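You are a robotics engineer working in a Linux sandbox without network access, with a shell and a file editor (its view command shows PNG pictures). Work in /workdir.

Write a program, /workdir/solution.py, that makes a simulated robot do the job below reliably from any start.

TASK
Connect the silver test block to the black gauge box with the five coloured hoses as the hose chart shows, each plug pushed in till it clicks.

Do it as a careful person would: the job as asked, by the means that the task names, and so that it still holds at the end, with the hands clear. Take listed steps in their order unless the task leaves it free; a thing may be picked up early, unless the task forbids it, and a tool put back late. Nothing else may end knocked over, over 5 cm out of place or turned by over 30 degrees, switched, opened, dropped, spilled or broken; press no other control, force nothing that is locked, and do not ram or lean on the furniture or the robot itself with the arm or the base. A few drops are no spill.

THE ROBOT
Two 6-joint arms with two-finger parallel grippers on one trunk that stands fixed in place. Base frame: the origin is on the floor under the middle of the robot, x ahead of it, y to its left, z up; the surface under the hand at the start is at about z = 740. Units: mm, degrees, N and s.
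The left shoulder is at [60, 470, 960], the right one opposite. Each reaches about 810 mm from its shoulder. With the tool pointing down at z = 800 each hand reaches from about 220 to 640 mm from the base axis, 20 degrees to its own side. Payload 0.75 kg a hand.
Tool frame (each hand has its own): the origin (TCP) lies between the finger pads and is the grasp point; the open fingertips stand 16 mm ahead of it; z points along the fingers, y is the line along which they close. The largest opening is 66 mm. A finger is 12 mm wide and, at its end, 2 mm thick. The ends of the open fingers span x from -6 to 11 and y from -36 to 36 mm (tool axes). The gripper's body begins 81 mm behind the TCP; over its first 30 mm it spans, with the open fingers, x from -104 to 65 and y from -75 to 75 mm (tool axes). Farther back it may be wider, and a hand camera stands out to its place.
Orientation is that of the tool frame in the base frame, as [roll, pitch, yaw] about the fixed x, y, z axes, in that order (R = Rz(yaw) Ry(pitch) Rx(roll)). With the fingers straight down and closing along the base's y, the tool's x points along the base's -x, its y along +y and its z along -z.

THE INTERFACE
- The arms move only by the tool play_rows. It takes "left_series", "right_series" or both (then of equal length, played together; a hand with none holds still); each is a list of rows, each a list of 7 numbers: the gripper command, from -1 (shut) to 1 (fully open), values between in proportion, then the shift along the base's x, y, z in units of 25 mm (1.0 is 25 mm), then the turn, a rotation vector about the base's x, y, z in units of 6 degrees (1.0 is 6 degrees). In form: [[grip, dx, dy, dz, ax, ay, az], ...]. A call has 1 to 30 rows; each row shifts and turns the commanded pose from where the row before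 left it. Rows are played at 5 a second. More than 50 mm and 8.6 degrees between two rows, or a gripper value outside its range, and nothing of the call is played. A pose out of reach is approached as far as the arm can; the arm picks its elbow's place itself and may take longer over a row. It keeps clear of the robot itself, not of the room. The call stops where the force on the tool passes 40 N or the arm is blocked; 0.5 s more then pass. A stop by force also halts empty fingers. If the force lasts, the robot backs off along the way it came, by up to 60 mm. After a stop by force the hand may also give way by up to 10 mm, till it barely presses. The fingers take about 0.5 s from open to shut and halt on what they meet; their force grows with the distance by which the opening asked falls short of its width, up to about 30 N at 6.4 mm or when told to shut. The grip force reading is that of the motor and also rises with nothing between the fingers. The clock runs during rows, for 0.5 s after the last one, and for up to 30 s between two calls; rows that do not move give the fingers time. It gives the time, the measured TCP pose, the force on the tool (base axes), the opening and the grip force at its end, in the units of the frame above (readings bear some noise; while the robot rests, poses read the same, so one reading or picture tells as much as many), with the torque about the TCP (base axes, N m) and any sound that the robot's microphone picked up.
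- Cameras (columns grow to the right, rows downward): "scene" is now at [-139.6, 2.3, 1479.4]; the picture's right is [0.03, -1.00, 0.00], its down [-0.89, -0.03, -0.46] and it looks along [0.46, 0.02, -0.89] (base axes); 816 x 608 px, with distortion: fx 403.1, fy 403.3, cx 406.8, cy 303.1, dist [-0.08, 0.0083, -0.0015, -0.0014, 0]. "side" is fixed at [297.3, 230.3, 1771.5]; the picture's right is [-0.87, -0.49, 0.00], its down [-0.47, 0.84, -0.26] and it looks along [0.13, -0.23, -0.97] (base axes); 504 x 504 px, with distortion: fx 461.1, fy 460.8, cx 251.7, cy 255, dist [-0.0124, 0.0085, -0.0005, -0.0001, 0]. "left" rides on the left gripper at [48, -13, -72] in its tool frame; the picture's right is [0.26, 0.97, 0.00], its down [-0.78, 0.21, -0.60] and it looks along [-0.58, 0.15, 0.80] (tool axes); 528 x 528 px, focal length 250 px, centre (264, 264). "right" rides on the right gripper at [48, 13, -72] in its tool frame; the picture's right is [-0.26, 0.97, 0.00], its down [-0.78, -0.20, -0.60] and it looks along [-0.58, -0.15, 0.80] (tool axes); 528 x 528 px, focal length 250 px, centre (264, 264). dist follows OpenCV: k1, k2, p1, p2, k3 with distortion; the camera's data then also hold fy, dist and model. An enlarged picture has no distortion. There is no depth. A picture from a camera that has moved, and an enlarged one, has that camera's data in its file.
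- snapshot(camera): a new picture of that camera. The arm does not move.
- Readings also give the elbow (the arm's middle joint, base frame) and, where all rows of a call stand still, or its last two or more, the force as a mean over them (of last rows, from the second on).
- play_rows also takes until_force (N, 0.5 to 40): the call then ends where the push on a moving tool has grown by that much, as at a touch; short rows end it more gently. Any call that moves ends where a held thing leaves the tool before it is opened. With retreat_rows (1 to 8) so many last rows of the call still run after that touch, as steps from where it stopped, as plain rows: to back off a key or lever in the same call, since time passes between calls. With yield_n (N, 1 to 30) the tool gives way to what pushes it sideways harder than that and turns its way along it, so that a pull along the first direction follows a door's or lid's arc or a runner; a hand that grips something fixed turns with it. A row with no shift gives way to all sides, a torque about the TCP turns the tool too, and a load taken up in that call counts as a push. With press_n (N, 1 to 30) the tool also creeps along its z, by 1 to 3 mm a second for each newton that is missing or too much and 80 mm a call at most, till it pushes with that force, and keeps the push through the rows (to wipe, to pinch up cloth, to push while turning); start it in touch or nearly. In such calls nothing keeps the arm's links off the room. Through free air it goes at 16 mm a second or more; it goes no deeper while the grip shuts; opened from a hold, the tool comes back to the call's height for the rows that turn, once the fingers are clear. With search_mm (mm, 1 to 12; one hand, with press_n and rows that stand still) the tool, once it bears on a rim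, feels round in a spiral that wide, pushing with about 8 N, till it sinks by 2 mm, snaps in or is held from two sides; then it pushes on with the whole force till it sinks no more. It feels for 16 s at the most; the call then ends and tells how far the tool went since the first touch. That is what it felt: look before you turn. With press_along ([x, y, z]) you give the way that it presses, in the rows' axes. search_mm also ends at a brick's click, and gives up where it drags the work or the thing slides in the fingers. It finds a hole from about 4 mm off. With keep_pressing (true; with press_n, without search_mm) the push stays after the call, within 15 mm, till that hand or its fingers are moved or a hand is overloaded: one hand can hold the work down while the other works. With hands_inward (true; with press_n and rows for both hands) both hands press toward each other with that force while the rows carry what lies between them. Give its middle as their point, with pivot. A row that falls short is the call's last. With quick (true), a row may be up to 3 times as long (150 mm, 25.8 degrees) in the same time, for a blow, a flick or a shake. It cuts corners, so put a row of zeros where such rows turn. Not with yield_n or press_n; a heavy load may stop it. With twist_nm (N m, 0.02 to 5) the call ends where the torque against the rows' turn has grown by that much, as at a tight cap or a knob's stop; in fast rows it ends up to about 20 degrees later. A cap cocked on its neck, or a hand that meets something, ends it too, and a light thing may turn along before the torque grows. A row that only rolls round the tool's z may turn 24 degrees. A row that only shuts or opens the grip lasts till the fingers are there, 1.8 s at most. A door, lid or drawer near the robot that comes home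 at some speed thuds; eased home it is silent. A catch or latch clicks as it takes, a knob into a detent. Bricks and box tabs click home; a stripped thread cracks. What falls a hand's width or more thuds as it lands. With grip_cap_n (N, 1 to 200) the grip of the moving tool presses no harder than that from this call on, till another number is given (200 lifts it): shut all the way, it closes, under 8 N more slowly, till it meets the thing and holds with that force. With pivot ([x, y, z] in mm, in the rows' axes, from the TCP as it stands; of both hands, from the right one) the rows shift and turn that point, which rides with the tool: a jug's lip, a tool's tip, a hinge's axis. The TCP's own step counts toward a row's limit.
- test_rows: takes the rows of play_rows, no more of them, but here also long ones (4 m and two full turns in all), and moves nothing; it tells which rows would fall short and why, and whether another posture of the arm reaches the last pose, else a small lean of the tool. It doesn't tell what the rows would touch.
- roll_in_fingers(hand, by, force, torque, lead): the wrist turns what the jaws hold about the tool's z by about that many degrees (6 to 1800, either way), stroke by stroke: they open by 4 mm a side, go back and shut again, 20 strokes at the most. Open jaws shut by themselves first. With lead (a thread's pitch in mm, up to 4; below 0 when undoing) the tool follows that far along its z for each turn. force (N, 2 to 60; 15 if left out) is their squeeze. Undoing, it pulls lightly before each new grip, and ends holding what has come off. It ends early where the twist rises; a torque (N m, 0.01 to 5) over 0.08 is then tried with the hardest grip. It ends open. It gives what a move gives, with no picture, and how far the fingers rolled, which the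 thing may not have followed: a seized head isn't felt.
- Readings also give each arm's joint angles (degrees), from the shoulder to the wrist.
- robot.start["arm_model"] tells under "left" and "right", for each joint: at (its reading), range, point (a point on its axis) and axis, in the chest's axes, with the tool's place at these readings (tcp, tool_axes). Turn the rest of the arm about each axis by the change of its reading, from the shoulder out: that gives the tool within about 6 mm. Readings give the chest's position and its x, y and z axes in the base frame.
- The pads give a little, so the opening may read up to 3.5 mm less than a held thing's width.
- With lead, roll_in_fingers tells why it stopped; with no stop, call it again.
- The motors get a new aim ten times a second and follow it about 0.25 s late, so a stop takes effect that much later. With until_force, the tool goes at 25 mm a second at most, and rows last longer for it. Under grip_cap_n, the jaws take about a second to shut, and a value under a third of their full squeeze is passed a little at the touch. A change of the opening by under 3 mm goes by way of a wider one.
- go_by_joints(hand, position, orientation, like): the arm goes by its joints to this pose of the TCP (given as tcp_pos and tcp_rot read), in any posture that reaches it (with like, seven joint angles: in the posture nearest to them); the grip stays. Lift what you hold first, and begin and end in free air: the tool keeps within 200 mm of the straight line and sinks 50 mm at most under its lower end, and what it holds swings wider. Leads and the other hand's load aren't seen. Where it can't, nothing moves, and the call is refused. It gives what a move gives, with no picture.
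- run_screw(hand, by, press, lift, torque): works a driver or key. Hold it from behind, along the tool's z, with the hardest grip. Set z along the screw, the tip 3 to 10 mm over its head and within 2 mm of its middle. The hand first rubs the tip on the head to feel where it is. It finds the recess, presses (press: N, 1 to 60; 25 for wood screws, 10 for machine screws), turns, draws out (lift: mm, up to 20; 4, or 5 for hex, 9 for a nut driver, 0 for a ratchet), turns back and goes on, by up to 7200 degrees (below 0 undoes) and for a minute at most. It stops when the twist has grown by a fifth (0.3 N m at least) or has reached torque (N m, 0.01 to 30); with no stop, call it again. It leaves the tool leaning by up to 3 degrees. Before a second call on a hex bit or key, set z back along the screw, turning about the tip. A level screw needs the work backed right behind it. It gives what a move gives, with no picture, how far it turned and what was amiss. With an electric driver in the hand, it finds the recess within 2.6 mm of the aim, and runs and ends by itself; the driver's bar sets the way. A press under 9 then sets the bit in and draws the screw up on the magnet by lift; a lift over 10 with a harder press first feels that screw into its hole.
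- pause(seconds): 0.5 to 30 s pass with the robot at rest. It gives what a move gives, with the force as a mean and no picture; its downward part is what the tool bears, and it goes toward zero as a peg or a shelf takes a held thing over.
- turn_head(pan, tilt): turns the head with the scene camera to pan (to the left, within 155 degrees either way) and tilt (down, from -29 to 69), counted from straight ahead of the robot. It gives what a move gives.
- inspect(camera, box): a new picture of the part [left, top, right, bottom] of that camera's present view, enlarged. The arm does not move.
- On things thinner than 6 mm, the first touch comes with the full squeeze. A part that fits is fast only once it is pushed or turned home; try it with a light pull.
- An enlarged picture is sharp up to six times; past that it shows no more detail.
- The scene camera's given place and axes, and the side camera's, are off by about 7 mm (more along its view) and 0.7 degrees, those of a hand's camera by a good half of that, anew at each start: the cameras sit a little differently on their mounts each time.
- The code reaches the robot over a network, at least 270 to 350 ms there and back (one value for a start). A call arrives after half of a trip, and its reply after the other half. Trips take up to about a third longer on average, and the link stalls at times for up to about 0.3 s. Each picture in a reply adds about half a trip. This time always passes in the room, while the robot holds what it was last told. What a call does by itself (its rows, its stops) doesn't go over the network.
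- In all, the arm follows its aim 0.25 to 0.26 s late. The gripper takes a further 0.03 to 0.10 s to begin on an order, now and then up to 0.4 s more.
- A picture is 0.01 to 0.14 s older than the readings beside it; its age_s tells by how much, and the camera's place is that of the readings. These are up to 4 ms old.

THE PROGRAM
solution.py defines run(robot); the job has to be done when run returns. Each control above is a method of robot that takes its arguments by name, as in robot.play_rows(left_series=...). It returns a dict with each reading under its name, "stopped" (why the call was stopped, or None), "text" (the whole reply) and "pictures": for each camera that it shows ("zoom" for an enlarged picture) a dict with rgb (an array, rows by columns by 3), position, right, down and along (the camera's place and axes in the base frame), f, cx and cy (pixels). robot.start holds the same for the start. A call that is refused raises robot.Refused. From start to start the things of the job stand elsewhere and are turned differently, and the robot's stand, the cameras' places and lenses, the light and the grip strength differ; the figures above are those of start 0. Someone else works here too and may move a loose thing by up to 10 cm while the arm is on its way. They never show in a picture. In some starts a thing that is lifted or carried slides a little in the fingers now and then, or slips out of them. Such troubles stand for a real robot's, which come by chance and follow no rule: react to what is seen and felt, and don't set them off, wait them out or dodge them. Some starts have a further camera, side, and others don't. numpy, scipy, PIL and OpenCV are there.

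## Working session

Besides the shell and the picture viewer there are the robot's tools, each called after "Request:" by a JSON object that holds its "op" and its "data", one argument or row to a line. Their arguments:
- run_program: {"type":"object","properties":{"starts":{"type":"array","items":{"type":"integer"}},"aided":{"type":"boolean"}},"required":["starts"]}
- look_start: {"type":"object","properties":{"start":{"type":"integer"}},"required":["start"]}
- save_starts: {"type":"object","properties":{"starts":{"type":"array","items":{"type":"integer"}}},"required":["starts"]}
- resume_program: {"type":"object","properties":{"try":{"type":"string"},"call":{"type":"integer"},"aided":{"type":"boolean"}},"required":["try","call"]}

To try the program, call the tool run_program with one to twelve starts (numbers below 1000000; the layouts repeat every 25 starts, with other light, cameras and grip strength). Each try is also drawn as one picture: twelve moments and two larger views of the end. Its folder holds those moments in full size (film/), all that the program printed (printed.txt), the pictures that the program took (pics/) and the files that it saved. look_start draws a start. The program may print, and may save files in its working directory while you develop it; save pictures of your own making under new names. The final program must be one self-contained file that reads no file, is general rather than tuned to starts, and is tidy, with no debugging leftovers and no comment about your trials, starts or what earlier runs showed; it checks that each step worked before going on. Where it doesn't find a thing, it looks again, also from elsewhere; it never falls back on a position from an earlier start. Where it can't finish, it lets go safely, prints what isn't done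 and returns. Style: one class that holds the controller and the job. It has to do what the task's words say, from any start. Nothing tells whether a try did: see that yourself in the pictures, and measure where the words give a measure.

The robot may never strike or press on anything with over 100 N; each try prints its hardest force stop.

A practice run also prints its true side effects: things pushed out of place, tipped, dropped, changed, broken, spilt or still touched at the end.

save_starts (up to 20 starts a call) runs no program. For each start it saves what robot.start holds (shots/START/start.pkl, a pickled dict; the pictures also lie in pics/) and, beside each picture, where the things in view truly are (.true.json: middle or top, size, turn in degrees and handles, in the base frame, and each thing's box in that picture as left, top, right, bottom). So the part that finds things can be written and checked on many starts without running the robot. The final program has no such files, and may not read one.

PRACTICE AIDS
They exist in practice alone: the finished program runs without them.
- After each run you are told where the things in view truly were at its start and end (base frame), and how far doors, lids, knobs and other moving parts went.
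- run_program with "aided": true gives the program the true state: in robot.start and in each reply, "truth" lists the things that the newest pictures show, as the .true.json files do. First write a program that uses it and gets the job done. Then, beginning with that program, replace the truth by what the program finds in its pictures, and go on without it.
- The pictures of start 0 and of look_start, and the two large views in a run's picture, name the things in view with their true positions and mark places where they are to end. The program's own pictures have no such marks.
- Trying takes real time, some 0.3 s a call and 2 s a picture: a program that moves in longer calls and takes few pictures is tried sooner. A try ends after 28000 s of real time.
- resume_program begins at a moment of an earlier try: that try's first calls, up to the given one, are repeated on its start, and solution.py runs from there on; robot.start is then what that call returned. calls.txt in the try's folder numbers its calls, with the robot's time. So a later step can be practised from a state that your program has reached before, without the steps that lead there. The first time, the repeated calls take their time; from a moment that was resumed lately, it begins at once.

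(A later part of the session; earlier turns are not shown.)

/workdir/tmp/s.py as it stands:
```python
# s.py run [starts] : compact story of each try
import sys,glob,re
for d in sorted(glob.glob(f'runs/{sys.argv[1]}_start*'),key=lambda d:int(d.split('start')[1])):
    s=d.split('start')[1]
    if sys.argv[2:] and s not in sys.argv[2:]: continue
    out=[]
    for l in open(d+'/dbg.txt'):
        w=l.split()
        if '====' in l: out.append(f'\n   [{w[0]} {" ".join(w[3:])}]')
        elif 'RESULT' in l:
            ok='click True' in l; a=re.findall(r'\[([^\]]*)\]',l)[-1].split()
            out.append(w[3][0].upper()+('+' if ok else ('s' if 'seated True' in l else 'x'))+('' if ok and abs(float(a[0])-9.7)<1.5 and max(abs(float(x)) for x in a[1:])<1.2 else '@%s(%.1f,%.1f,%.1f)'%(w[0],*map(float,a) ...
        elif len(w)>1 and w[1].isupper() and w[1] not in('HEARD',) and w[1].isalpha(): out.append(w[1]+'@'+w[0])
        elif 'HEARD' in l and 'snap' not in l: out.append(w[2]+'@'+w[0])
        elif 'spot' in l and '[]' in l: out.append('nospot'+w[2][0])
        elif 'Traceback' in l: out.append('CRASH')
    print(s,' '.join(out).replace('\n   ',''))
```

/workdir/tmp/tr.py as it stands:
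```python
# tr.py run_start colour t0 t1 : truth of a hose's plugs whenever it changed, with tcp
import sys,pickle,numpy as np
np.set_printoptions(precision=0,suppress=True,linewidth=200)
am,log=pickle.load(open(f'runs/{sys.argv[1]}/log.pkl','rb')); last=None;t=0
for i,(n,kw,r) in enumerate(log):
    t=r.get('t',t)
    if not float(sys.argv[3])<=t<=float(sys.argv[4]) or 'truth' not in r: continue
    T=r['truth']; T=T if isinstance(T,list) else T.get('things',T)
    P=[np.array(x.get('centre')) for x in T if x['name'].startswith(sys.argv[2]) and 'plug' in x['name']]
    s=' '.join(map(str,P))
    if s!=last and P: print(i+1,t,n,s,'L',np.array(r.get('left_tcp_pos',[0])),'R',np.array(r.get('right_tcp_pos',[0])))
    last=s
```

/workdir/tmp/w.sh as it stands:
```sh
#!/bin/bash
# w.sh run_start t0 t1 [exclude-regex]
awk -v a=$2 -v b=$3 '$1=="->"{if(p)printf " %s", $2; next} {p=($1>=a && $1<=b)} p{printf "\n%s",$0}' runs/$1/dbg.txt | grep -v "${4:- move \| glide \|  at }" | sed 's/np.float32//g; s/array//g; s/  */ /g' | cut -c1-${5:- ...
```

Request:
{"op": "run_program", "data": {
  "starts": [18,13,14,19,6,3,10,4,23,24,1,2],
  "aided": true
}}

```text
start 18: the program ran to its end; ended at 840 s after 508 calls; force stops 1, the hardest at 40 N; side effects: none; picture: runs/039_start18/film.png
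truly, at the start (base frame, mm): blue test hose middle [420.0, -67.0, 743.0]; blue test plug middle [426.0, 207.0, 749.0], turned 0.0 degrees; blue test plug middle [415.0, -341.0, 749.0], turned 1.0 degrees; green test hose middle [282.0, -202.0, 744.0]; green test plug middle [280.0, 71.0, 747.0], turned -179.0 degrees; green test plug middle [292.0, -472.0, 748.0], turned 15.0 degrees; red test hose middle [376.0, -136.0, 743.0]; red test plug middle [392.0, 137.0, 749.0], turned 2.0 degrees; red test plug middle [361.0, -410.0, 749.0], turned -3.0 degrees; yellow test hose middle [485.0, -81.0, 743.0]; yellow test plug middle [497.0, 193.0, 749.0], turned -2.0 degrees; yellow test plug middle [473.0, -355.0, 749.0], turned 3.0 degrees; white test hose middle [315.0, -144.0, 746.0]; white test plug middle [343.0, 127.0, 747.0], turned -1.0 degrees; white test plug middle [264.0, -412.0, 751.0], turned 169.0 degrees; black gauge box middle [589.0, -225.0, 776.0], turned -100.0 degrees
truly, at the end (base frame, mm): blue test hose middle [420.0, -67.0, 743.0]; blue test plug middle [426.0, 207.0, 749.0], turned 2.0 degrees; blue test plug middle [415.0, -341.0, 749.0], turned 174.0 degrees; green test hose middle [489.0, -49.0, 769.0]; green test plug middle [554.0, 105.0, 776.0], turned 91.0 degrees; green test plug middle [529.0, -217.0, 776.0], turned 79.0 degrees; red test hose middle [363.0, -136.0, 744.0]; red test plug middle [396.0, 135.0, 748.0], turned 172.0 degrees; red test plug middle [360.0, -409.0, 747.0], turned -1.0 degrees; yellow test hose middle [415.0, -145.0, 755.0]; yellow test plug middle [555.0, 6.0, 775.0], turned -87.0 degrees; yellow test plug middle [512.0, -326.0, 776.0], turned 92.0 degrees; white test hose middle [418.0, -197.0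, 766.0]; white test plug middle [542.0, 6.0, 753.0], turned -60.0 degrees; white test plug middle [345.0, -313.0, 752.0], turned 124.0 degrees; blue check valve middle [360.0, -478.0, 755.0], turned 90.0 degrees
Not connected: blue hose at the test block, blue hose at the gauge box, red hose at the test block, red hose at the gauge box, white hose at the test block, white hose at the gauge box

start 13: the program ran to its end; ended at 610 s after 427 calls; force stops 0; side effects: none; picture: runs/039_start13/film.png
truly, at the start (base frame, mm): blue test hose middle [368.0, 28.0, 743.0]; blue test plug middle [370.0, 302.0, 749.0], turned 0.0 degrees; blue test plug middle [367.0, -246.0, 749.0], turned 2.0 degrees; green test hose middle [243.0, 19.0, 743.0]; green test plug middle [242.0, 293.0, 749.0], turned 171.0 degrees; green test plug middle [245.0, -255.0, 749.0], turned 1.0 degrees; red test hose middle [314.0, -34.0, 743.0]; red test plug middle [305.0, 240.0, 749.0], turned 6.0 degrees; red test plug middle [324.0, -307.0, 749.0], turned 3.0 degrees; yellow test hose middle [425.0, 18.0, 743.0]; yellow test plug middle [432.0, 292.0, 749.0], turned -1.0 degrees; yellow test plug middle [417.0, -256.0, 749.0], turned 4.0 degrees; white test hose middle [293.0, 48.0, 743.0]; white test plug middle [281.0, 321.0, 749.0], turned 155.0 degrees; white test plug middle [304.0, -226.0, 749.0], turned 3.0 degrees; black gauge box middle [524.0, -159.0, 776.0], turned -103.0 degrees
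truly, at the end (base frame, mm): blue test hose middle [346.0, 113.0, 760.0]; blue test plug middle [454.0, 269.0, 776.0], turned 99.0 degrees; blue test plug middle [492.0, -39.0, 776.0], turned 75.0 degrees; green test hose middle [350.0, 37.0, 760.0]; green test plug middle [463.0, 220.0, 776.0], turned -69.0 degrees; green test plug middle [468.0, -146.0, 776.0], turned -114.0 degrees; red test hose middle [342.0, 42.0, 753.0]; red test plug middle [472.0, 170.0, 776.0], turned 18.0 degrees; red test plug middle [479.0, -93.0, 776.0], turned 154.0 degrees; yellow test hose middle [350.0, -55.0, 759.0]; yellow test plug middle [480.0, 121.0, 776.0], turned 95.0 degrees; yellow test plug middle [444.0, -253.0, 776.0], turned -109.0 degrees; white test hose middle [341.0, -53.0, 755.0]; white test plug middle [489.0, 72.0, 776.0], turned -69.0 degrees; white test plug middle [456.0, -200.0, 776.0], turned -103.0 degrees; blue check valve middle [310.0, -491.0, 755.0], turned 130.0 degrees
All five hoses are connected.

start 14: the program ran to its end; ended at 683 s after 507 calls; force stops 0; side effects: none; picture: runs/039_start14/film.png
truly, at the start (base frame, mm): blue test hose middle [344.0, 41.0, 743.0]; blue test plug middle [375.0, 311.0, 749.0], turned 2.0 degrees; blue test plug middle [367.0, -228.0, 749.0], turned -166.0 degrees; green test hose middle [227.0, 31.0, 743.0]; green test plug middle [247.0, 303.0, 749.0], turned 179.0 degrees; green test plug middle [225.0, -243.0, 749.0], turned 3.0 degrees; red test hose middle [272.0, -28.0, 745.0]; red test plug middle [188.0, 227.0, 748.0], turned -133.0 degrees; red test plug middle [304.0, -299.0, 747.0], turned 6.0 degrees; yellow test hose middle [416.0, 34.0, 743.0]; yellow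 test plug middle [418.0, 308.0, 749.0], turned 0.0 degrees; yellow test plug middle [414.0, -240.0, 749.0], turned 8.0 degrees; white test hose middle [369.0, -49.0, 745.0]; white test plug middle [335.0, 223.0, 748.0], turned -2.0 degrees; white test plug middle [403.0, -320.0, 748.0], turned -176.0 degrees; black gauge box middle [512.0, -126.0, 776.0], turned -94.0 degrees
truly, at the end (base frame, mm): blue test hose middle [330.0, 123.0, 756.0]; blue test plug middle [460.0, 268.0, 776.0], turned 5.0 degrees; blue test plug middle [462.0, -12.0, 776.0], turned -100.0 degrees; green test hose middle [344.0, 45.0, 758.0]; green test plug middle [474.0, 221.0, 776.0], turned 97.0 degrees; green test plug middle [455.0, -122.0, 776.0], turned -95.0 degrees; red test hose middle [339.0, 47.0, 759.0]; red test plug middle [489.0, 173.0, 776.0], turned 106.0 degrees; red test plug middle [458.0, -67.0, 776.0], turned 86.0 degrees; yellow test hose middle [362.0, -50.0, 760.0]; yellow test plug middle [504.0, 125.0, 776.0], turned 96.0 degrees; yellow test plug middle [447.0, -231.0, 776.0], turned 86.0 degrees; white test hose middle [355.0, -27.0, 754.0]; white test plug middle [518.0, 77.0, 776.0], turned -73.0 degrees; white test plug middle [449.0, -176.0, 776.0], turned -95.0 degrees; red check valve middle [310.0, -434.0, 755.0], turned 170.0 degrees
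All five hoses are connected.

start 19: the program ran to its end; ended at 753 s after 512 calls; force stops 0; side effects: none; picture: runs/039_start19/film.png
truly, at the start (base frame, mm): blue test hose middle [374.0, 78.0, 743.0]; blue test plug middle [378.0, 352.0, 749.0], turned 0.0 degrees; blue test plug middle [370.0, -196.0, 749.0], turned 1.0 degrees; green test hose middle [215.0, 97.0, 743.0]; green test plug middle [214.0, 371.0, 749.0], turned 171.0 degrees; green test plug middle [216.0, -177.0, 749.0], turned 1.0 degrees; red test hose middle [327.0, 54.0, 743.0]; red test plug middle [321.0, 328.0, 749.0], turned 6.0 degrees; red test plug middle [334.0, -220.0, 749.0], turned 2.0 degrees; yellow test hose middle [491.0, -64.0, 743.0]; yellow test plug middle [440.0, 205.0, 749.0], turned -170.0 degrees; yellow test plug middle [543.0, -333.0, 749.0], turned 11.0 degrees; white test hose middle [280.0, 23.0, 743.0]; white test plug middle [275.0, 297.0, 749.0], turned 172.0 degrees; white test plug middle [286.0, -251.0, 749.0], turned 2.0 degrees; silver test block middle [526.0, 225.0, 773.0], turned -95.0 degrees
truly, at the end (base frame, mm): blue test hose middle [354.0, 183.0, 760.0]; blue test plug middle [484.0, 329.0, 776.0], turned 85.0 degrees; blue test plug middle [466.0, 20.0, 776.0], turned 87.0 degrees; green test hose middle [364.0, 97.0, 764.0]; green test plug middle [479.0, 279.0, 776.0], turned 95.0 degrees; green test plug middle [468.0, -90.0, 776.0], turned 108.0 degrees; red test hose middle [341.0, 104.0, 754.0]; red test plug middle [475.0, 229.0, 776.0], turned 76.0 degrees; red test plug middle [467.0, -35.0, 776.0], turned -101.0 degrees; yellow test hose middle [366.0, -5.0, 755.0]; yellow test plug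 middle [470.0, 179.0, 776.0], turned 85.0 degrees; yellow test plug middle [468.0, -199.0, 776.0], turned 90.0 degrees; white test hose middle [338.0, -5.0, 755.0]; white test plug middle [465.0, 130.0, 776.0], turned -32.0 degrees; white test plug middle [468.0, -145.0, 776.0], turned 125.0 degrees; blue check valve middle [310.0, -441.0, 755.0], turned 130.0 degrees
All five hoses are connected.

start 6: the program ran to its end; ended at 626 s after 433 calls; force stops 0; side effects: none; picture: runs/039_start6/film.png
truly, at the start (base frame, mm): blue test hose middle [363.0, 112.0, 743.0]; blue test plug middle [364.0, 386.0, 749.0], turned 1.0 degrees; blue test plug middle [363.0, -162.0, 749.0], turned 2.0 degrees; green test hose middle [231.0, 119.0, 743.0]; green test plug middle [232.0, 393.0, 749.0], turned 170.0 degrees; green test plug middle [230.0, -155.0, 749.0], turned 1.0 degrees; red test hose middle [329.0, 105.0, 743.0]; red test plug middle [329.0, 380.0, 749.0], turned 2.0 degrees; red test plug middle [329.0, -169.0, 749.0], turned 1.0 degrees; yellow test hose middle [486.0, 49.0, 743.0]; yellow test plug middle [506.0, 323.0, 749.0], turned -3.0 degrees; yellow test plug middle [466.0, -224.0, 749.0], turned 2.0 degrees; white test hose middle [284.0, 117.0, 743.0]; white test plug middle [290.0, 391.0, 749.0], turned 169.0 degrees; white test plug middle [278.0, -157.0, 749.0], turned 0.0 degrees; black gauge box middle [553.0, -34.0, 776.0], turned -95.0 degrees
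truly, at the end (base frame, mm): blue test hose middle [393.0, 244.0, 757.0]; blue test plug middle [531.0, 385.0, 776.0], turned 88.0 degrees; blue test plug middle [505.0, 80.0, 776.0], turned -96.0 degrees; green test hose middle [401.0, 159.0, 763.0]; green test plug middle [530.0, 335.0, 776.0], turned 97.0 degrees; green test plug middle [496.0, -29.0, 776.0], turned -97.0 degrees; red test hose middle [384.0, 171.0, 754.0]; red test plug middle [530.0, 285.0, 776.0], turned 70.0 degrees; red test plug middle [499.0, 25.0, 776.0], turned -97.0 degrees; yellow test hose middle [401.0, 56.0, 755.0]; yellow test plug middle [529.0, 235.0, 776.0], turned -67.0 degrees; yellow test plug middle [486.0, -139.0, 776.0], turned 155.0 degrees; white test hose middle [380.0, 64.0, 756.0]; white test plug middle [527.0, 185.0, 776.0], turned 64.0 degrees; white test plug middle [492.0, -84.0, 776.0], turned 104.0 degrees; blue check valve middle [310.0, -391.0, 755.0], turned 130.0 degrees
All five hoses are connected.

start 3: the program ran to its end; ended at 610 s after 418 calls; force stops 0; side effects: none; picture: runs/039_start3/film.png
truly, at the start (base frame, mm): blue test hose middle [380.0, 94.0, 743.0]; blue test plug middle [381.0, 368.0, 749.0], turned 1.0 degrees; blue test plug middle [380.0, -180.0, 749.0], turned 2.0 degrees; green test hose middle [241.0, -16.0, 743.0]; green test plug middle [245.0, 258.0, 749.0], turned 170.0 degrees; green test plug middle [237.0, -290.0, 749.0], turned 0.0 degrees; red test hose middle [350.0, 21.0, 743.0]; red test plug middle [344.0, 295.0, 749.0], turned 5.0 degrees; red test plug middle [355.0, -252.0, 749.0], turned 2.0 degrees; yellow test hose middle [413.0, 56.0, 743.0]; yellow test plug middle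 [413.0, 330.0, 749.0], turned 1.0 degrees; yellow test plug middle [413.0, -219.0, 749.0], turned 3.0 degrees; white test hose middle [301.0, 71.0, 743.0]; white test plug middle [312.0, 345.0, 749.0], turned 168.0 degrees; white test plug middle [289.0, -203.0, 749.0], turned -2.0 degrees; black gauge box middle [510.0, -90.0, 776.0], turned -98.0 degrees
truly, at the end (base frame, mm): blue test hose middle [325.0, 149.0, 759.0]; blue test plug middle [428.0, 323.0, 776.0], turned 96.0 degrees; blue test plug middle [468.0, 26.0, 776.0], turned -98.0 degrees; green test hose middle [332.0, 101.0, 757.0]; green test plug middle [433.0, 273.0, 776.0], turned 103.0 degrees; green test plug middle [454.0, -83.0, 776.0], turned 109.0 degrees; red test hose middle [322.0, 110.0, 754.0]; red test plug middle [438.0, 224.0, 776.0], turned 96.0 degrees; red test plug middle [461.0, -28.0, 776.0], turned 84.0 degrees; yellow test hose middle [332.0, -3.0, 759.0]; yellow test plug middle [443.0, 173.0, 776.0], turned 97.0 degrees; yellow test plug middle [438.0, -191.0, 776.0], turned 81.0 degrees; white test hose middle [316.0, 2.0, 754.0]; white test plug middle [448.0, 124.0, 776.0], turned 62.0 degrees; white test plug middle [446.0, -137.0, 776.0], turned 125.0 degrees; blue check valve middle [310.0, -441.0, 755.0], turned 130.0 degrees
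All five hoses are connected.

start 10: the program ran to its end; ended at 679 s after 475 calls; force stops 0; side effects: none; picture: runs/039_start10/film.png
truly, at the start (base frame, mm): blue test hose middle [370.0, 48.0, 743.0]; blue test plug middle [368.0, 322.0, 749.0], turned 10.0 degrees; blue test plug middle [370.0, -226.0, 749.0], turned 1.0 degrees; green test hose middle [245.0, -77.0, 745.0]; green test plug middle [282.0, 194.0, 747.0], turned 170.0 degrees; green test plug middle [249.0, -349.0, 747.0], turned 7.0 degrees; red test hose middle [350.0, -22.0, 743.0]; red test plug middle [339.0, 252.0, 749.0], turned 175.0 degrees; red test plug middle [364.0, -295.0, 749.0], turned 4.0 degrees; yellow test hose middle [419.0, 5.0, 743.0]; yellow test plug middle [422.0, 279.0, 749.0], turned 0.0 degrees; yellow test plug middle [416.0, -269.0, 749.0], turned 5.0 degrees; white test hose middle [243.0, 14.0, 744.0]; white test plug middle [225.0, 279.0, 747.0], turned 167.0 degrees; white test plug middle [258.0, -251.0, 747.0], turned -15.0 degrees; silver test block middle [508.0, 184.0, 773.0], turned -94.0 degrees
truly, at the end (base frame, mm): blue test hose middle [349.0, 137.0, 759.0]; blue test plug middle [462.0, 288.0, 776.0], turned 85.0 degrees; blue test plug middle [482.0, -25.0, 776.0], turned 83.0 degrees; green test hose middle [357.0, 57.0, 756.0]; green test plug middle [459.0, 238.0, 776.0], turned 86.0 degrees; green test plug middle [469.0, -134.0, 776.0], turned 86.0 degrees; red test hose middle [335.0, 62.0, 755.0]; red test plug middle [455.0, 188.0, 776.0], turned -52.0 degrees; red test plug middle [476.0, -80.0, 776.0], turned -170.0 degrees; yellow test hose middle [348.0, -42.0, 753.0]; yellow test plug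 middle [452.0, 138.0, 776.0], turned -6.0 degrees; yellow test plug middle [455.0, -243.0, 776.0], turned -159.0 degrees; white test hose middle [326.0, -43.0, 756.0]; white test plug middle [449.0, 89.0, 776.0], turned 75.0 degrees; white test plug middle [461.0, -189.0, 776.0], turned 82.0 degrees; red check valve middle [310.0, -434.0, 755.0], turned 170.0 degrees
All five hoses are connected.

start 4: the program ran to its end; ended at 702 s after 459 calls; force stops 0; side effects: none; picture: runs/039_start4/film.png
truly, at the start (base frame, mm): blue test hose middle [426.0, 91.0, 745.0]; blue test plug middle [413.0, 363.0, 747.0], turned 0.0 degrees; blue test plug middle [426.0, -182.0, 748.0], turned 176.0 degrees; green test hose middle [296.0, 62.0, 743.0]; green test plug middle [283.0, 336.0, 749.0], turned 173.0 degrees; green test plug middle [308.0, -212.0, 749.0], turned 3.0 degrees; red test hose middle [459.0, 108.0, 743.0]; red test plug middle [493.0, 376.0, 749.0], turned -175.0 degrees; red test plug middle [374.0, -152.0, 749.0], turned 158.0 degrees; yellow test hose middle [578.0, 41.0, 743.0]; yellow test plug middle [512.0, 307.0, 749.0], turned 14.0 degrees; yellow test plug middle [645.0, -225.0, 749.0], turned -166.0 degrees; white test hose middle [332.0, 133.0, 743.0]; white test plug middle [343.0, 407.0, 749.0], turned 168.0 degrees; white test plug middle [321.0, -141.0, 749.0], turned -1.0 degrees; silver test block middle [623.0, 267.0, 773.0], turned -88.0 degrees
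truly, at the end (base frame, mm): blue test hose middle [408.0, 227.0, 757.0]; blue test plug middle [568.0, 365.0, 776.0], turned -87.0 degrees; blue test plug middle [498.0, 63.0, 776.0], turned -93.0 degrees; green test hose middle [422.0, 143.0, 762.0]; green test plug middle [570.0, 316.0, 776.0], turned 124.0 degrees; green test plug middle [495.0, -47.0, 776.0], turned -97.0 degrees; red test hose middle [404.0, 147.0, 754.0]; red test plug middle [570.0, 266.0, 776.0], turned -88.0 degrees; red test plug middle [497.0, 7.0, 776.0], turned -92.0 degrees; yellow test hose middle [426.0, 40.0, 759.0]; yellow test plug middle [490.0, -157.0, 776.0], turned 110.0 degrees; yellow test plug middle [572.0, 215.0, 776.0], turned 89.0 degrees; white test hose middle [406.0, 49.0, 759.0]; white test plug middle [573.0, 166.0, 776.0], turned 65.0 degrees; white test plug middle [493.0, -102.0, 776.0], turned -120.0 degrees; blue check valve middle [360.0, -391.0, 755.0], turned 130.0 degrees
All five hoses are connected.

start 23: the program ran to its end; ended at 609 s after 407 calls; force stops 0; side effects: none; picture: runs/039_start23/film.png
truly, at the start (base frame, mm): blue test hose middle [423.0, -66.0, 743.0]; blue test plug middle [425.0, 208.0, 749.0], turned 0.0 degrees; blue test plug middle [422.0, -340.0, 749.0], turned 2.0 degrees; green test hose middle [336.0, -162.0, 743.0]; green test plug middle [356.0, 111.0, 749.0], turned 166.0 degrees; green test plug middle [316.0, -435.0, 749.0], turned -3.0 degrees; red test hose middle [384.0, -75.0, 743.0]; red test plug middle [386.0, 199.0, 749.0], turned 4.0 degrees; red test plug middle [382.0, -349.0, 749.0], turned 0.0 degrees; yellow test hose middle [483.0, -93.0, 743.0]; yellow test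 plug middle [492.0, 180.0, 749.0], turned -1.0 degrees; yellow test plug middle [474.0, -367.0, 749.0], turned 4.0 degrees; white test hose middle [273.0, -119.0, 743.0]; white test plug middle [270.0, 155.0, 749.0], turned 171.0 degrees; white test plug middle [277.0, -393.0, 749.0], turned 2.0 degrees; silver test block middle [572.0, 69.0, 773.0], turned -84.0 degrees
truly, at the end (base frame, mm): blue test hose middle [399.0, 24.0, 758.0]; blue test plug middle [510.0, 164.0, 776.0], turned -75.0 degrees; blue test plug middle [549.0, -121.0, 776.0], turned -107.0 degrees; green test hose middle [398.0, -53.0, 759.0]; green test plug middle [514.0, 114.0, 776.0], turned 18.0 degrees; green test plug middle [523.0, -227.0, 776.0], turned 172.0 degrees; red test hose middle [392.0, -48.0, 755.0]; red test plug middle [520.0, 64.0, 776.0], turned -78.0 degrees; red test plug middle [535.0, -174.0, 776.0], turned 111.0 degrees; yellow test hose middle [392.0, -149.0, 755.0]; yellow test plug middle [524.0, 14.0, 776.0], turned -82.0 degrees; yellow test plug middle [496.0, -334.0, 776.0], turned 77.0 degrees; white test hose middle [385.0, -151.0, 758.0]; white test plug middle [530.0, -35.0, 776.0], turned 91.0 degrees; white test plug middle [510.0, -281.0, 776.0], turned 77.0 degrees; blue check valve middle [360.0, -478.0, 755.0], turned 90.0 degrees
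All five hoses are connected.

start 24: the program ran to its end; ended at 683 s after 466 calls; force stops 0; side effects: none; picture: runs/039_start24/film.png
truly, at the start (base frame, mm): blue test hose middle [461.0, 67.0, 744.0]; blue test plug middle [467.0, 341.0, 748.0], turned -178.0 degrees; blue test plug middle [441.0, -206.0, 747.0], turned -4.0 degrees; green test hose middle [245.0, 102.0, 743.0]; green test plug middle [247.0, 376.0, 749.0], turned 170.0 degrees; green test plug middle [244.0, -172.0, 749.0], turned 1.0 degrees; red test hose middle [293.0, 59.0, 743.0]; red test plug middle [304.0, 333.0, 749.0], turned 2.0 degrees; red test plug middle [282.0, -215.0, 749.0], turned -2.0 degrees; yellow test hose middle [442.0, 101.0, 745.0]; yellow test plug middle [389.0, 368.0, 747.0], turned 3.0 degrees; yellow test plug middle [492.0, -166.0, 748.0], turned -177.0 degrees; white test hose middle [332.0, 155.0, 743.0]; white test plug middle [366.0, 427.0, 749.0], turned 145.0 degrees; white test plug middle [297.0, -117.0, 749.0], turned -6.0 degrees; black gauge box middle [564.0, -36.0, 776.0], turned -92.0 degrees
truly, at the end (base frame, mm): blue test hose middle [395.0, 231.0, 753.0]; blue test plug middle [521.0, 390.0, 776.0], turned 86.0 degrees; blue test plug middle [510.0, 75.0, 776.0], turned 88.0 degrees; green test hose middle [403.0, 154.0, 761.0]; green test plug middle [518.0, 340.0, 776.0], turned 89.0 degrees; green test plug middle [508.0, -35.0, 776.0], turned -93.0 degrees; red test hose middle [391.0, 182.0, 767.0]; red test plug middle [513.0, 290.0, 776.0], turned 85.0 degrees; red test plug middle [508.0, 20.0, 776.0], turned -94.0 degrees; yellow test hose middle [401.0, 51.0, 760.0]; yellow test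 plug middle [509.0, 240.0, 776.0], turned -92.0 degrees; yellow test plug middle [504.0, -144.0, 776.0], turned -94.0 degrees; white test hose middle [378.0, 57.0, 754.0]; white test plug middle [506.0, 191.0, 776.0], turned 21.0 degrees; white test plug middle [506.0, -90.0, 776.0], turned 178.0 degrees; blue check valve middle [310.0, -391.0, 755.0], turned 130.0 degrees
All five hoses are connected.

start 1: the program ran to its end; ended at 611 s after 409 calls; force stops 0; side effects: none; picture: runs/039_start1/film.png
truly, at the start (base frame, mm): blue test hose middle [451.0, -59.0, 744.0]; blue test plug middle [507.0, 206.0, 748.0], turned -179.0 degrees; blue test plug middle [425.0, -326.0, 747.0], turned 10.0 degrees; green test hose middle [304.0, -88.0, 743.0]; green test plug middle [289.0, 185.0, 749.0], turned 174.0 degrees; green test plug middle [319.0, -362.0, 749.0], turned 4.0 degrees; red test hose middle [385.0, -81.0, 743.0]; red test plug middle [379.0, 193.0, 749.0], turned 5.0 degrees; red test plug middle [391.0, -355.0, 749.0], turned 2.0 degrees; yellow test hose middle [463.0, -45.0, 743.0]; yellow test plug middle [462.0, 229.0, 749.0], turned -179.0 degrees; yellow test plug middle [462.0, -319.0, 749.0], turned 1.0 degrees; white test hose middle [360.0, -14.0, 743.0]; white test plug middle [366.0, 260.0, 749.0], turned 153.0 degrees; white test plug middle [353.0, -288.0, 749.0], turned 0.0 degrees; silver test block middle [612.0, 133.0, 773.0], turned -78.0 degrees
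truly, at the end (base frame, mm): blue test hose middle [433.0, 64.0, 757.0]; blue test plug middle [540.0, 220.0, 776.0], turned 101.0 degrees; blue test plug middle [583.0, -83.0, 776.0], turned 77.0 degrees; green test hose middle [432.0, -3.0, 761.0]; green test plug middle [550.0, 171.0, 776.0], turned -78.0 degrees; green test plug middle [550.0, -188.0, 776.0], turned 57.0 degrees; red test hose middle [430.0, 2.0, 754.0]; red test plug middle [561.0, 122.0, 776.0], turned -77.0 degrees; red test plug middle [566.0, -136.0, 776.0], turned -116.0 degrees; yellow test hose middle [430.0, -100.0, 757.0]; yellow test plug middle [571.0, 73.0, 776.0], turned -76.0 degrees; yellow test plug middle [517.0, -293.0, 776.0], turned -122.0 degrees; white test hose middle [426.0, -89.0, 758.0]; white test plug middle [582.0, 25.0, 776.0], turned -79.0 degrees; white test plug middle [533.0, -241.0, 775.0], turned -111.0 degrees; red check valve middle [360.0, -484.0, 755.0], turned 170.0 degrees
All five hoses are connected.

start 2: the program ran to its end; ended at 565 s after 399 calls; force stops 0; side effects: none; picture: runs/039_start2/film.png
truly, at the start (base frame, mm): blue test hose middle [363.0, 66.0, 743.0]; blue test plug middle [364.0, 340.0, 749.0], turned 1.0 degrees; blue test plug middle [363.0, -208.0, 749.0], turned 2.0 degrees; green test hose middle [225.0, 77.0, 743.0]; green test plug middle [218.0, 351.0, 749.0], turned 175.0 degrees; green test plug middle [232.0, -197.0, 749.0], turned 2.0 degrees; red test hose middle [302.0, -36.0, 744.0]; red test plug middle [335.0, 236.0, 748.0], turned 178.0 degrees; red test plug middle [263.0, -307.0, 747.0], turned -8.0 degrees; yellow test hose middle [411.0, 94.0, 743.0]; yellow test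 plug middle [427.0, 368.0, 749.0], turned -3.0 degrees; yellow test plug middle [394.0, -179.0, 749.0], turned 2.0 degrees; white test hose middle [296.0, 50.0, 743.0]; white test plug middle [304.0, 320.0, 749.0], turned -14.0 degrees; white test plug middle [290.0, -219.0, 749.0], turned -13.0 degrees; black gauge box middle [515.0, -73.0, 776.0], turned -100.0 degrees
truly, at the end (base frame, mm): blue test hose middle [363.0, 206.0, 758.0]; blue test plug middle [504.0, 339.0, 776.0], turned 89.0 degrees; blue test plug middle [477.0, 46.0, 776.0], turned -101.0 degrees; green test hose middle [365.0, 125.0, 763.0]; green test plug middle [503.0, 289.0, 776.0], turned 95.0 degrees; green test plug middle [458.0, -63.0, 776.0], turned 109.0 degrees; red test hose middle [353.0, 132.0, 755.0]; red test plug middle [501.0, 239.0, 776.0], turned 87.0 degrees; red test plug middle [468.0, -9.0, 776.0], turned 83.0 degrees; yellow test hose middle [358.0, 23.0, 755.0]; yellow test plug middle [500.0, 189.0, 776.0], turned -64.0 degrees; yellow test plug middle [440.0, -171.0, 776.0], turned -128.0 degrees; white test hose middle [342.0, 30.0, 756.0]; white test plug middle [498.0, 139.0, 776.0], turned 59.0 degrees; white test plug middle [449.0, -117.0, 776.0], turned 121.0 degrees; blue check valve middle [310.0, -441.0, 755.0], turned 130.0 degrees
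All five hoses are connected.
```

```bash
cd /workdir && cp -r src tmp/src_v8 && python3 tmp/s.py 039
```

```text
1 [21.9 red] CROWDED@30.4 thud@57.8 STOPPED@62.3 R+ [108.8 red] L+ [174.5 blue] L+@240.3(11.3,-0.7,-0.1) R+ [280.8 yellow] CROWDED@290.2 R+@357.6(11.3,0.1,-0.1) L+@390.8(11.7,-0.1,0.2) [398.9 white] L+ R+ [503.9 green] L+@569.0(11.4,-0.1,-0.5) R+
2 [19.4 yellow] L+@87.2(11.5,0.1,-0.5) R+@117.1(5.8,1.2,0.4) [124.5 red] R+ L+ [235.7 white] L+ R+ [340.8 blue] R+@408.9(11.3,-0.5,-1.0) L+ [448.6 green] R+ L+
3 [19.4 yellow] FETCH@19.4 LAY@52.0 [67.0 white] L+ R+ [174.3 yellow] R+ L+@273.5(11.4,0.3,-0.2) [281.0 red] R+@347.1(11.5,-0.2,0.4) L+ [387.5 green] R+@460.1(12.1,0.1,1.7) L+ [500.3 blue] L+@567.9(11.3,0.3,0.2) R+@600.2(11.4,-0.1,0.4)
4 PEEK@25.4 [25.4 yellow] CROWDED@32.8 LAY@123.4 [146.0 yellow] R+@217.9(16.9,-2.0,3.7) L+ [256.8 blue] CROWDED@266.5 L+ R+@362.1(13.0,-0.9,-0.3) [370.7 red] R+@444.3(11.2,-0.8,1.2) L+ [484.8 white] CROWDED@493.8 L+ R+@590.2(11.3,0.1,0.2) [598.1 green] R+@662.2(11.5,-0.4,0.4) L+
6 [19.7 yellow] MISSED@48.7 [56.4 yellow] R+ L+@155.4(12.6,-0.3,-0.2) [163.0 red] R+ L+ [267.9 blue] thud@293.8 STOPPED@298.7 L+ [343.3 blue] R+@401.3(12.0,-0.2,0.2) [409.8 white] L+ R+ [514.6 green] R+ L+
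10 PEEK@24.1 [24.1 yellow] L+@83.3(6.8,-2.0,0.5) R+ PEEK@130.0 [130.0 green] R+ L+ PEEK@237.1 [237.1 red] Lx@297.7(3.7,-1.8,-1.5) Lx@323.7(3.2,-2.4,-1.4) BADHOLD@328.6 NOSOCKET@328.6 R+ LAY@362.2 [378.1 red] Lx@429.2(4.2,-1.2,-0.0) L+@456.1(7.3,-1.6,0.6) [463.7 blue] CROWDED@472.5 L+ R+ [575.8 white] R+ L+@670.6(8.8,-1.7,0.1)
13 [19.4 red] CROWDED@28.1 L+ R+@122.0(11.3,0.2,-0.2) [130.0 white] R+@195.6(11.4,0.5,-0.4) L+@227.6(12.6,0.7,-0.8) [235.7 yellow] L+@301.5(12.1,0.2,-1.3) R+@334.3(11.5,0.1,-0.6) [342.1 blue] CROWDED@350.9 EMPTY@379.1 STOPPED@380.9 MISSED@380.9 [389.0 green] R+ L+ [500.4 blue] L+ R+
14 PEEK@24.0 [24.0 white] L+ R+ PEEK@133.9 [133.9 blue] R+ L+ PEEK@242.8 [242.8 yellow] thud@270.3 STOPPED@274.7 L+ PEEK@327.2 [327.2 yellow] CROWDED@334.1 R+ PEEK@407.6 [407.6 red] FETCH@407.6 LAY@453.1 [467.0 green] R+ L+ [577.2 red] R+ L+@673.3(11.2,0.1,-0.2)
18 [19.8 yellow] L+ R+ [127.4 red] MISSED@137.5 [148.1 green] MISSED@158.1 [168.7 green] L+@230.9(11.6,-0.2,-0.5) R+@263.7(12.3,-0.1,-0.7) PEEK@279.9 [279.9 white] FETCH@279.9 LAY@309.2 PEEK@332.2 [332.2 white] FETCH@332.2 LAY@356.2 PEEK@384.1 [384.1 white] FETCH@384.1 LAY@412.7 [428.1 white] STOPPED@465.7 BADHOLD@476.9 NOSOCKET@476.9 LAY@480.1 [495.6 white] L+@576.0(12.2,1.5,0.9) BADHOLD@582.6 NOSOCKET@582.6 LAY@585.8 [601.3 white] MISSED@619.2 [635.7 white] MISSED@653.6 [671.0 white] FETCH@671.0 FUMBLED@719.7 [743.4 red] BADHOLD@769.8 MISSED@773.5 [781.5 white] FETCH@781.5 LAY@819.3 pop,@836.4 STOPPED@839.1 GONE@839.1
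19 PEEK@24.2 [24.2 yellow] STOPPED@83.4 LAY@97.0 PEEK@118.7 [118.7 yellow] L+@189.2(11.4,0.2,0.1) R+@223.6(13.2,-1.0,1.0) PEEK@239.2 [239.2 red] R+@303.7(11.5,-0.4,0.5) L+@335.5(12.1,0.5,-0.2) PEEK@351.4 [351.4 white] L+@417.4(12.1,0.8,0.5) R+ PEEK@465.3 [465.3 blue] CROWDED@473.3 L+@543.2(11.9,0.3,0.8) R+@576.0(11.8,-0.8,1.1) PEEK@591.2 [591.2 green] MISSED@632.5 [640.4 green] R+@710.5(12.3,-0.2,-0.2) L+@743.6(11.2,0.3,0.4)
23 [19.9 yellow] R+@85.4(11.6,-0.2,0.0) L+ [124.8 red] R+ L+@223.6(11.8,0.7,-0.5) [231.6 green] R+@300.6(11.8,-0.2,0.1) L+ [341.0 blue] CROWDED@349.8 L+@417.3(11.2,0.4,0.3) R+@453.6(11.8,-0.2,-0.6) [462.5 white] STOPPED@488.9 EMPTY@488.9 MISSED@491.6 [499.6 white] R+@566.3(11.6,-0.3,-0.5) L+@598.9(11.3,-0.0,-0.3)
24 [19.5 yellow] MISSED@49.6 [58.1 white] CROWDED@68.0 L+ R+ [172.3 red] R+ L+@267.8(11.7,0.8,-0.4) [276.0 yellow] CROWDED@285.5 R+ L+ [388.4 blue] STOPPED@424.9 L+ [469.0 blue] MISSED@495.4 [504.2 blue] R+ [570.1 green] R+ L+@673.5(12.3,0.9,0.0)
```

View /workdir/runs/039_start18/film.png

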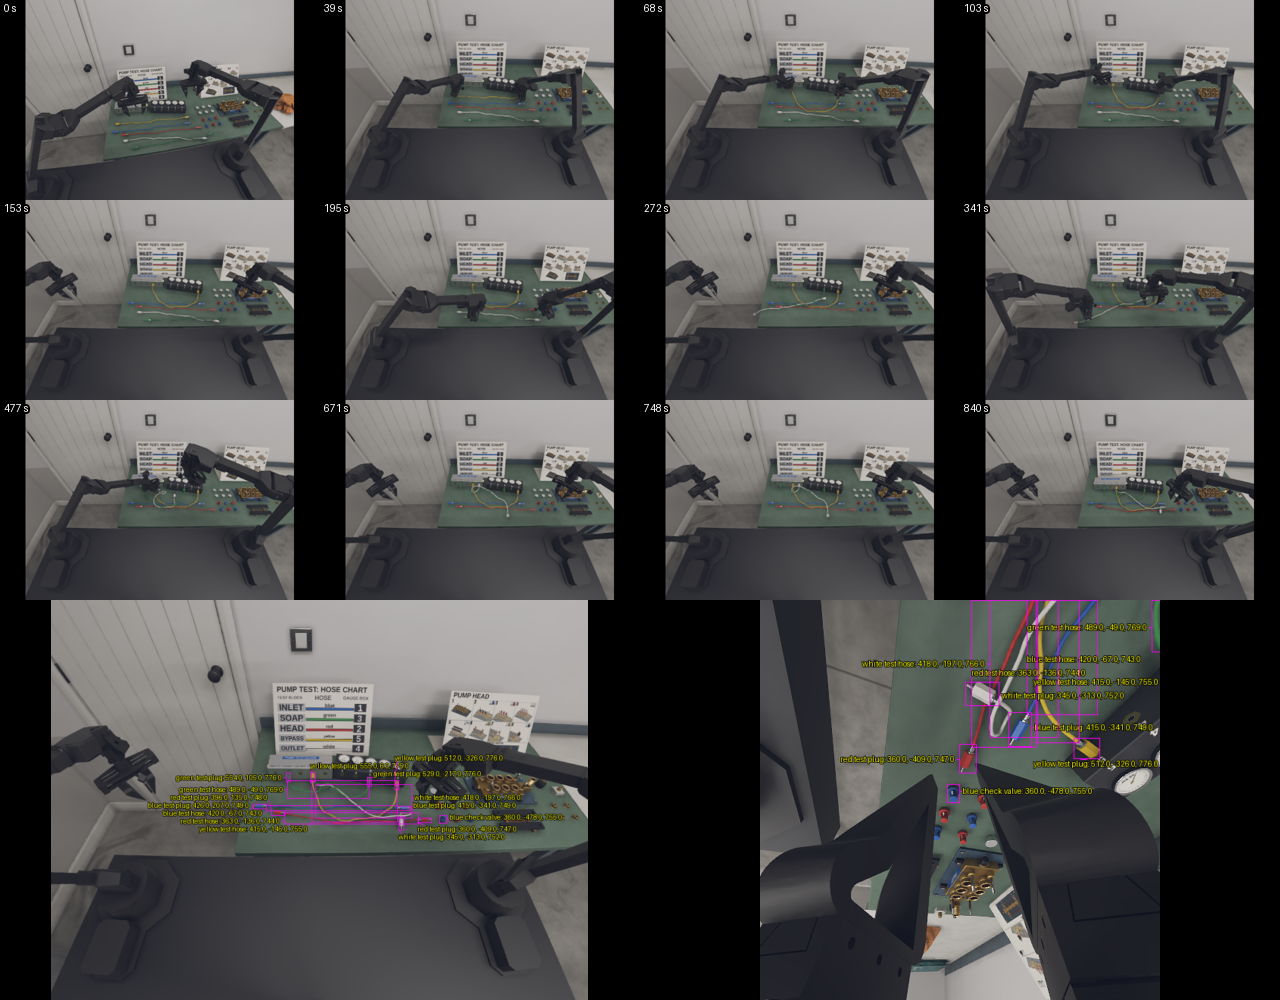

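```bash
cd /workdir && tmp/w.sh 039_start18 120 200 && python3 tmp/sv.py 2 640 039_start18:19,168,279,332,384,428,495,601 && python3 tmp/tr.py 039_start18 white 120 280
```

```text
127.4 box left [599. 102.] -3.30 1.23 1.72
127.4 box right [ 541.5 -198.5] -10.35 1.07 1.35
127.4 hose blue 564 {'yellow'} [('left', ([423., 223.]), 90.0, (1.39), set()), ('right', ([ 414., -325.]), -90.0, (1.39), set())]
127.4 hose green 561 {'white'} [('left', ([277., 85.]), 90.0, (1.4), set()), ('right', ([ 293., -456.]), -80.0, (1.35), set())]
127.4 hose red 577 set() [('left', ([389., 154.]), 85.0, (1.39), set()), ('right', ([ 360., -394.]), -95.0, (1.37), set())]
127.4 hose white 587 {'green'} [('left', ([342., 144.]), 90.0, (1.36), set()), ('right', ([ 267., -400.]), -100.0, (1.22), {'green'})]
127.4 order ('red', 'green', 'white', 'blue') [np.float64(-0.1), np.float64(-0.1), np.float64(0.1), np.float64(9.1), np.float64(0.4), np.float64(0.3)]
127.4 ==== connect red
127.4 grasp left [ 0.03 0.37 -0.93] 28.00
127.4 grasp right [-0.03 -0.37 -0.93] 28.00
137.5 spot left [(([-2.79, 34.32]), 95.0, (1.16), (0.96)), (([ -6.79, -14.68]), 85.0, (0.65), (0.5))]
137.5 lying left [393.65 159.89 741.65] [ -0.35 -11.11 2.59] yaw 82.80 rel [ 0.35 1.8 76.86] 20.48 q 0.40 o026
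137.5 lying left [391.99 162.08 741.07] [-2.01 -8.92 2.01] yaw -95.11 rel [-1.16 3.64 78.33] -29.53 q 0.33 o027
137.5 lying left [386.79 131.5 738.75] [-3.21 9.5 -0.31] yaw 74.44 rel [27.33 6.02 66.07] 27.43 q 0.19 o028
137.5 lying left [387.38 130.01 740.64] [-2.62 8.01 1.59] yaw -106.68 rel [27.71 5.33 63.72] -21.52 q 0.28 o029
137.5 spot right [(([-8.95, 8.97]), -95.0, (1.33), (1.0))]
137.5 lying right [ 353.47 -406.99 745.57] [ 1.47 3.01 -0.71] yaw -97.40 rel [26.02 -4.39 66.39] 25.07 q 0.75 o030
137.5 lying right [ 353.87 -405.9 746.98] [1.87 4.1 0.7 ] yaw 82.21 rel [26.49 -4.11 64.64] -25.97 q 0.53 o031
137.5 MISSED ['left']
148.1 box left [599. 102.] -3.30 1.23 1.73
148.1 box right [ 541.25 -198.5 ] -10.35 1.07 1.35
148.1 hose blue 564 {'yellow'} [('left', ([423., 223.]), 90.0, (1.39), set()), ('right', ([ 414., -325.]), -90.0, (1.38), set())]
148.1 hose green 561 {'white'} [('left', ([277., 85.]), 90.0, (1.4), set()), ('right', ([ 293., -456.]), -80.0, (1.35), set())]
148.1 hose red 577 set() [('left', ([389., 154.]), 85.0, (1.39), set()), ('right', ([ 360., -394.]), -95.0, (1.38), set())]
148.1 hose white 587 {'green'} [('left', ([342., 144.]), 90.0, (1.36), set()), ('right', ([ 266., -399.]), -100.0, (1.2), {'green'})]
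148.1 order ('green', 'white', 'red', 'blue') [np.float64(9.1), np.float64(0.5), np.float64(0.4), np.float64(0.2), np.float64(0.3), np.float64(1.6)]
148.1 ==== connect green
148.1 grasp left [ 0. 0.37 -0.93] 28.00
148.1 grasp right [ 0.07 -0.37 -0.93] 28.00
158.1 spot left [(([-1.79, 35.32]), 95.0, (1.11), (0.9)), (([ -3.79, -47.68]), -90.0, (0.77), (0.84)), (([ -2.79, -10.68]), 90.0, (0.7), (0.67))]
158.1 lying left [284.15 87.34 746.44] [ 1.15 -15.66 7.38] yaw 87.49 rel [ 0.81 1.63 73.29] 22.65 q 0.36 o032
158.1 lying left [285.41 80.36 752.01] [ 2.41 -22.64 12.95] yaw -92.28 rel [ 4.73 0.37 65.27] -20.62 q 0.43 o033
158.1 lying left [276.62 18.14 726.95] [ -4.38 -1.86 -12.11] yaw -90.25 rel [71.73 8.81 61.3 ] -32.11 q 0.20 o034
158.1 lying left [276.81 14.55 738.22] [-4.19 -5.45 -0.84] yaw 88.98 rel [70.15 8.66 49.57] 31.81 q 0.20 o035
158.1 spot right [(([-8.95, 6.97]), -75.0, (1.29), (1.0))]
158.1 lying right [ 284.64 -470.38 744.76] [-0.36 3.62 -1.53] yaw -81.90 rel [27.63 -2.74 70.55] 23.16 q 0.76 o036
158.1 lying right [ 284.64 -470.42 744.68] [-0.36 3.58 -1.6 ] yaw 98.03 rel [27.62 -2.75 70.63] -23.22 q 0.57 o037
158.1 MISSED ['left']
168.7 box left [599. 102.] -3.30 1.23 1.73
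168.7 box right [ 541.25 -198.5 ] -10.35 1.07 1.35
168.7 hose blue 564 {'yellow'} [('left', ([423., 223.]), 90.0, (1.4), set()), ('right', ([ 414., -325.]), -90.0, (1.39), set())]
168.7 hose green 562 {'white'} [('left', ([277., 85.]), 90.0, (1.4), set()), ('right', ([ 293., -456.]), -80.0, (1.35), set())]
168.7 hose red 575 set() [('left', ([389., 154.]), 85.0, (1.39), set()), ('right', ([ 360., -394.]), -95.0, (1.37), set())]
168.7 hose white 585 {'green'} [('left', ([342., 144.]), 90.0, (1.36), set()), ('right', ([ 266., -399.]), -100.0, (1.2), {'green'})]
168.7 order ('green', 'white', 'red', 'blue') [np.float64(10.6), np.float64(2.0), np.float64(1.9), np.float64(0.2), np.float64(0.3), np.float64(1.6)]
168.7 ==== connect green
168.7 grasp left [ 0. 0.37 -0.93] 28.00
168.7 grasp right [ 0.07 -0.37 -0.93] 28.00
178.4 spot left [(([-0.79, 32.32]), 80.0, (1.16), (0.83)), (([ -3.79, -45.68]), -90.0, (0.77), (0.83)), (([ -2.79, -15.68]), 90.0, (0.64), (0.5))]
178.4 lying left [285.34 80.53 752.17] [ 1.34 -19.47 13.11] yaw 88.69 rel [ 5.14 -2.37 63.66] 26.62 q 0.45 o038
178.4 lying left [285.32 80.12 751.85] [ 1.32 -19.88 12.79] yaw -92.01 rel [ 5.65 -2.36 63.78] -20.76 q 0.41 o039
178.4 spot right [(([-8.95, 8.97]), -75.0, (1.28), (0.82))]
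178.4 lying right [ 284.56 -470.52 744.79] [-0.44 1.48 -1.49] yaw -81.90 rel [32.74 -0.52 73.73] 23.65 q 0.77 o040
178.4 lying right [ 284.56 -470.62 744.62] [-0.44 1.38 -1.66] yaw 98.03 rel [32.72 -0.54 73.92] -23.70 q 0.58 o041
178.4 grasp left [ 0.01 0.39 -0.92] 28.00
178.4 grasp right [ 0.05 -0.36 -0.93] 28.00
183.7 lying left [285.82 78.19 751.46] [ 0.48 -2.34 -0.71] yaw 87.82 rel [ 3.56 -1.98 32.2 ] 20.28 q 0.61 o042
183.7 lying right [ 285.19 -474.29 744.86] [ 0.63 -3.77 0.07] yaw -82.29 rel [-2.13 -1.82 32.84] 21.55 q 0.79 o043
183.7 grasp left [ 0.02 0.45 -0.89] 28.00
183.7 grasp right [ 0.05 -0.37 -0.93] 28.00
188.1 lying left [286.44 77.38 751.89] [ 0.62 -0.82 0.43] yaw 88.01 rel [ 3.73 1.25 12.35] 23.99 q 0.67 o044
188.1 lying right [ 286.37 -475.68 744.96] [ 1.19 -1.38 0.1 ] yaw -82.37 rel [-0.57 0.13 13.11] 21.45 q 0.76 o045
195.2 held left [ 2.99 0.61 12.16] pitch 23.45 yaw -0.38 q 0.70 gap 16.00 o046
195.2 held right [ 0.14 -0.47 13.06] pitch 22.26 yaw -0.50 q 0.74 gap 16.00 o047
81 121.1 play_rows [343. 127. 747.] [ 264. -412.  751.] L [560.  66. 829.] R [ 506. -326.  786.]
122 192.9 play_rows [343. 127. 747.] [ 265. -412.  752.] L [287.  75. 764.] R [ 286. -470.  757.]
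123 195.2 play_rows [343. 130. 747.] [ 259. -402.  781.] L [286.  60. 805.] R [ 287. -454.  804.]
126 203.5 play_rows [359. 314. 710.] [ 385. -200.  795.] L [522. 127. 823.] R [ 452. -202.  814.]
127 206.2 play_rows [356. 316. 704.] [ 386. -198.  794.] L [543. 134. 782.] R [ 453. -202.  814.]
129 208.8 play_rows [352. 317. 698.] [ 385. -197.  793.] L [558. 138. 785.] R [ 453. -201.  814.]
132 212.5 play_rows [350. 317. 695.] [ 385. -195.  792.] L [569. 142. 785.] R [ 454. -201.  815.]
146 229.6 play_rows [345. 316. 693.] [ 385. -194.  791.] L [592. 140. 784.] R [ 454. -201.  814.]
150 237.1 play_rows [346. 318. 690.] [ 407. -195.  763.] L [566. 153. 831.] R [ 476. -202.  786.]
152 239.9 play_rows [347. 321. 693.] [ 427. -196.  763.] L [566. 153. 831.] R [ 495. -206.  784.]
154 242.4 play_rows [347. 322. 695.] [ 437. -197.  767.] L [565. 153. 832.] R [ 504. -211.  789.]
155 243.8 play_rows [347. 321. 699.] [ 438. -200.  763.] L [565. 153. 832.] R [ 506. -214.  785.]
157 245.8 play_rows [347. 321. 699.] [ 440. -200.  765.] L [565. 153. 832.] R [ 507. -215.  786.]
158 247.2 play_rows [347. 321. 700.] [ 444. -200.  767.] L [565. 152. 833.] R [ 510. -216.  788.]
159 248.5 play_rows [347. 320. 702.] [ 445. -202.  766.] L [565. 152. 833.] R [ 513. -216.  787.]
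160 249.7 play_rows [348. 320. 703.] [ 445. -203.  764.] L [565. 152. 833.] R [ 513. -216.  786.]
161 251.0 play_rows [348. 320. 704.] [ 446. -203.  763.] L [565. 153. 834.] R [ 514. -216.  784.]
162 252.3 play_rows [348. 319. 706.] [ 448. -205.  762.] L [565. 153. 834.] R [ 516. -217.  785.]
163 253.6 play_rows [348. 319. 706.] [ 449. -205.  762.] L [565. 153. 834.] R [ 517. -217.  785.]
164 254.8 play_rows [348. 319. 707.] [ 451. -205.  762.] L [565. 153. 834.] R [ 518. -217.  785.]
165 256.1 play_rows [348. 318. 708.] [ 452. -206.  763.] L [565. 153. 835.] R [ 520. -218.  785.]
166 257.4 play_rows [348. 318. 708.] [ 453. -206.  763.] L [565. 152. 835.] R [ 521. -218.  785.]
168 259.9 play_rows [349. 318. 709.] [ 454. -206.  763.] L [565. 152. 836.] R [ 522. -218.  785.]
169 261.2 play_rows [349. 318. 710.] [ 456. -206.  762.] L [565. 152. 836.] R [ 524. -218.  785.]
170 262.4 play_rows [349. 317. 711.] [ 458. -208.  762.] L [565. 152. 836.] R [ 526. -219.  785.]
```

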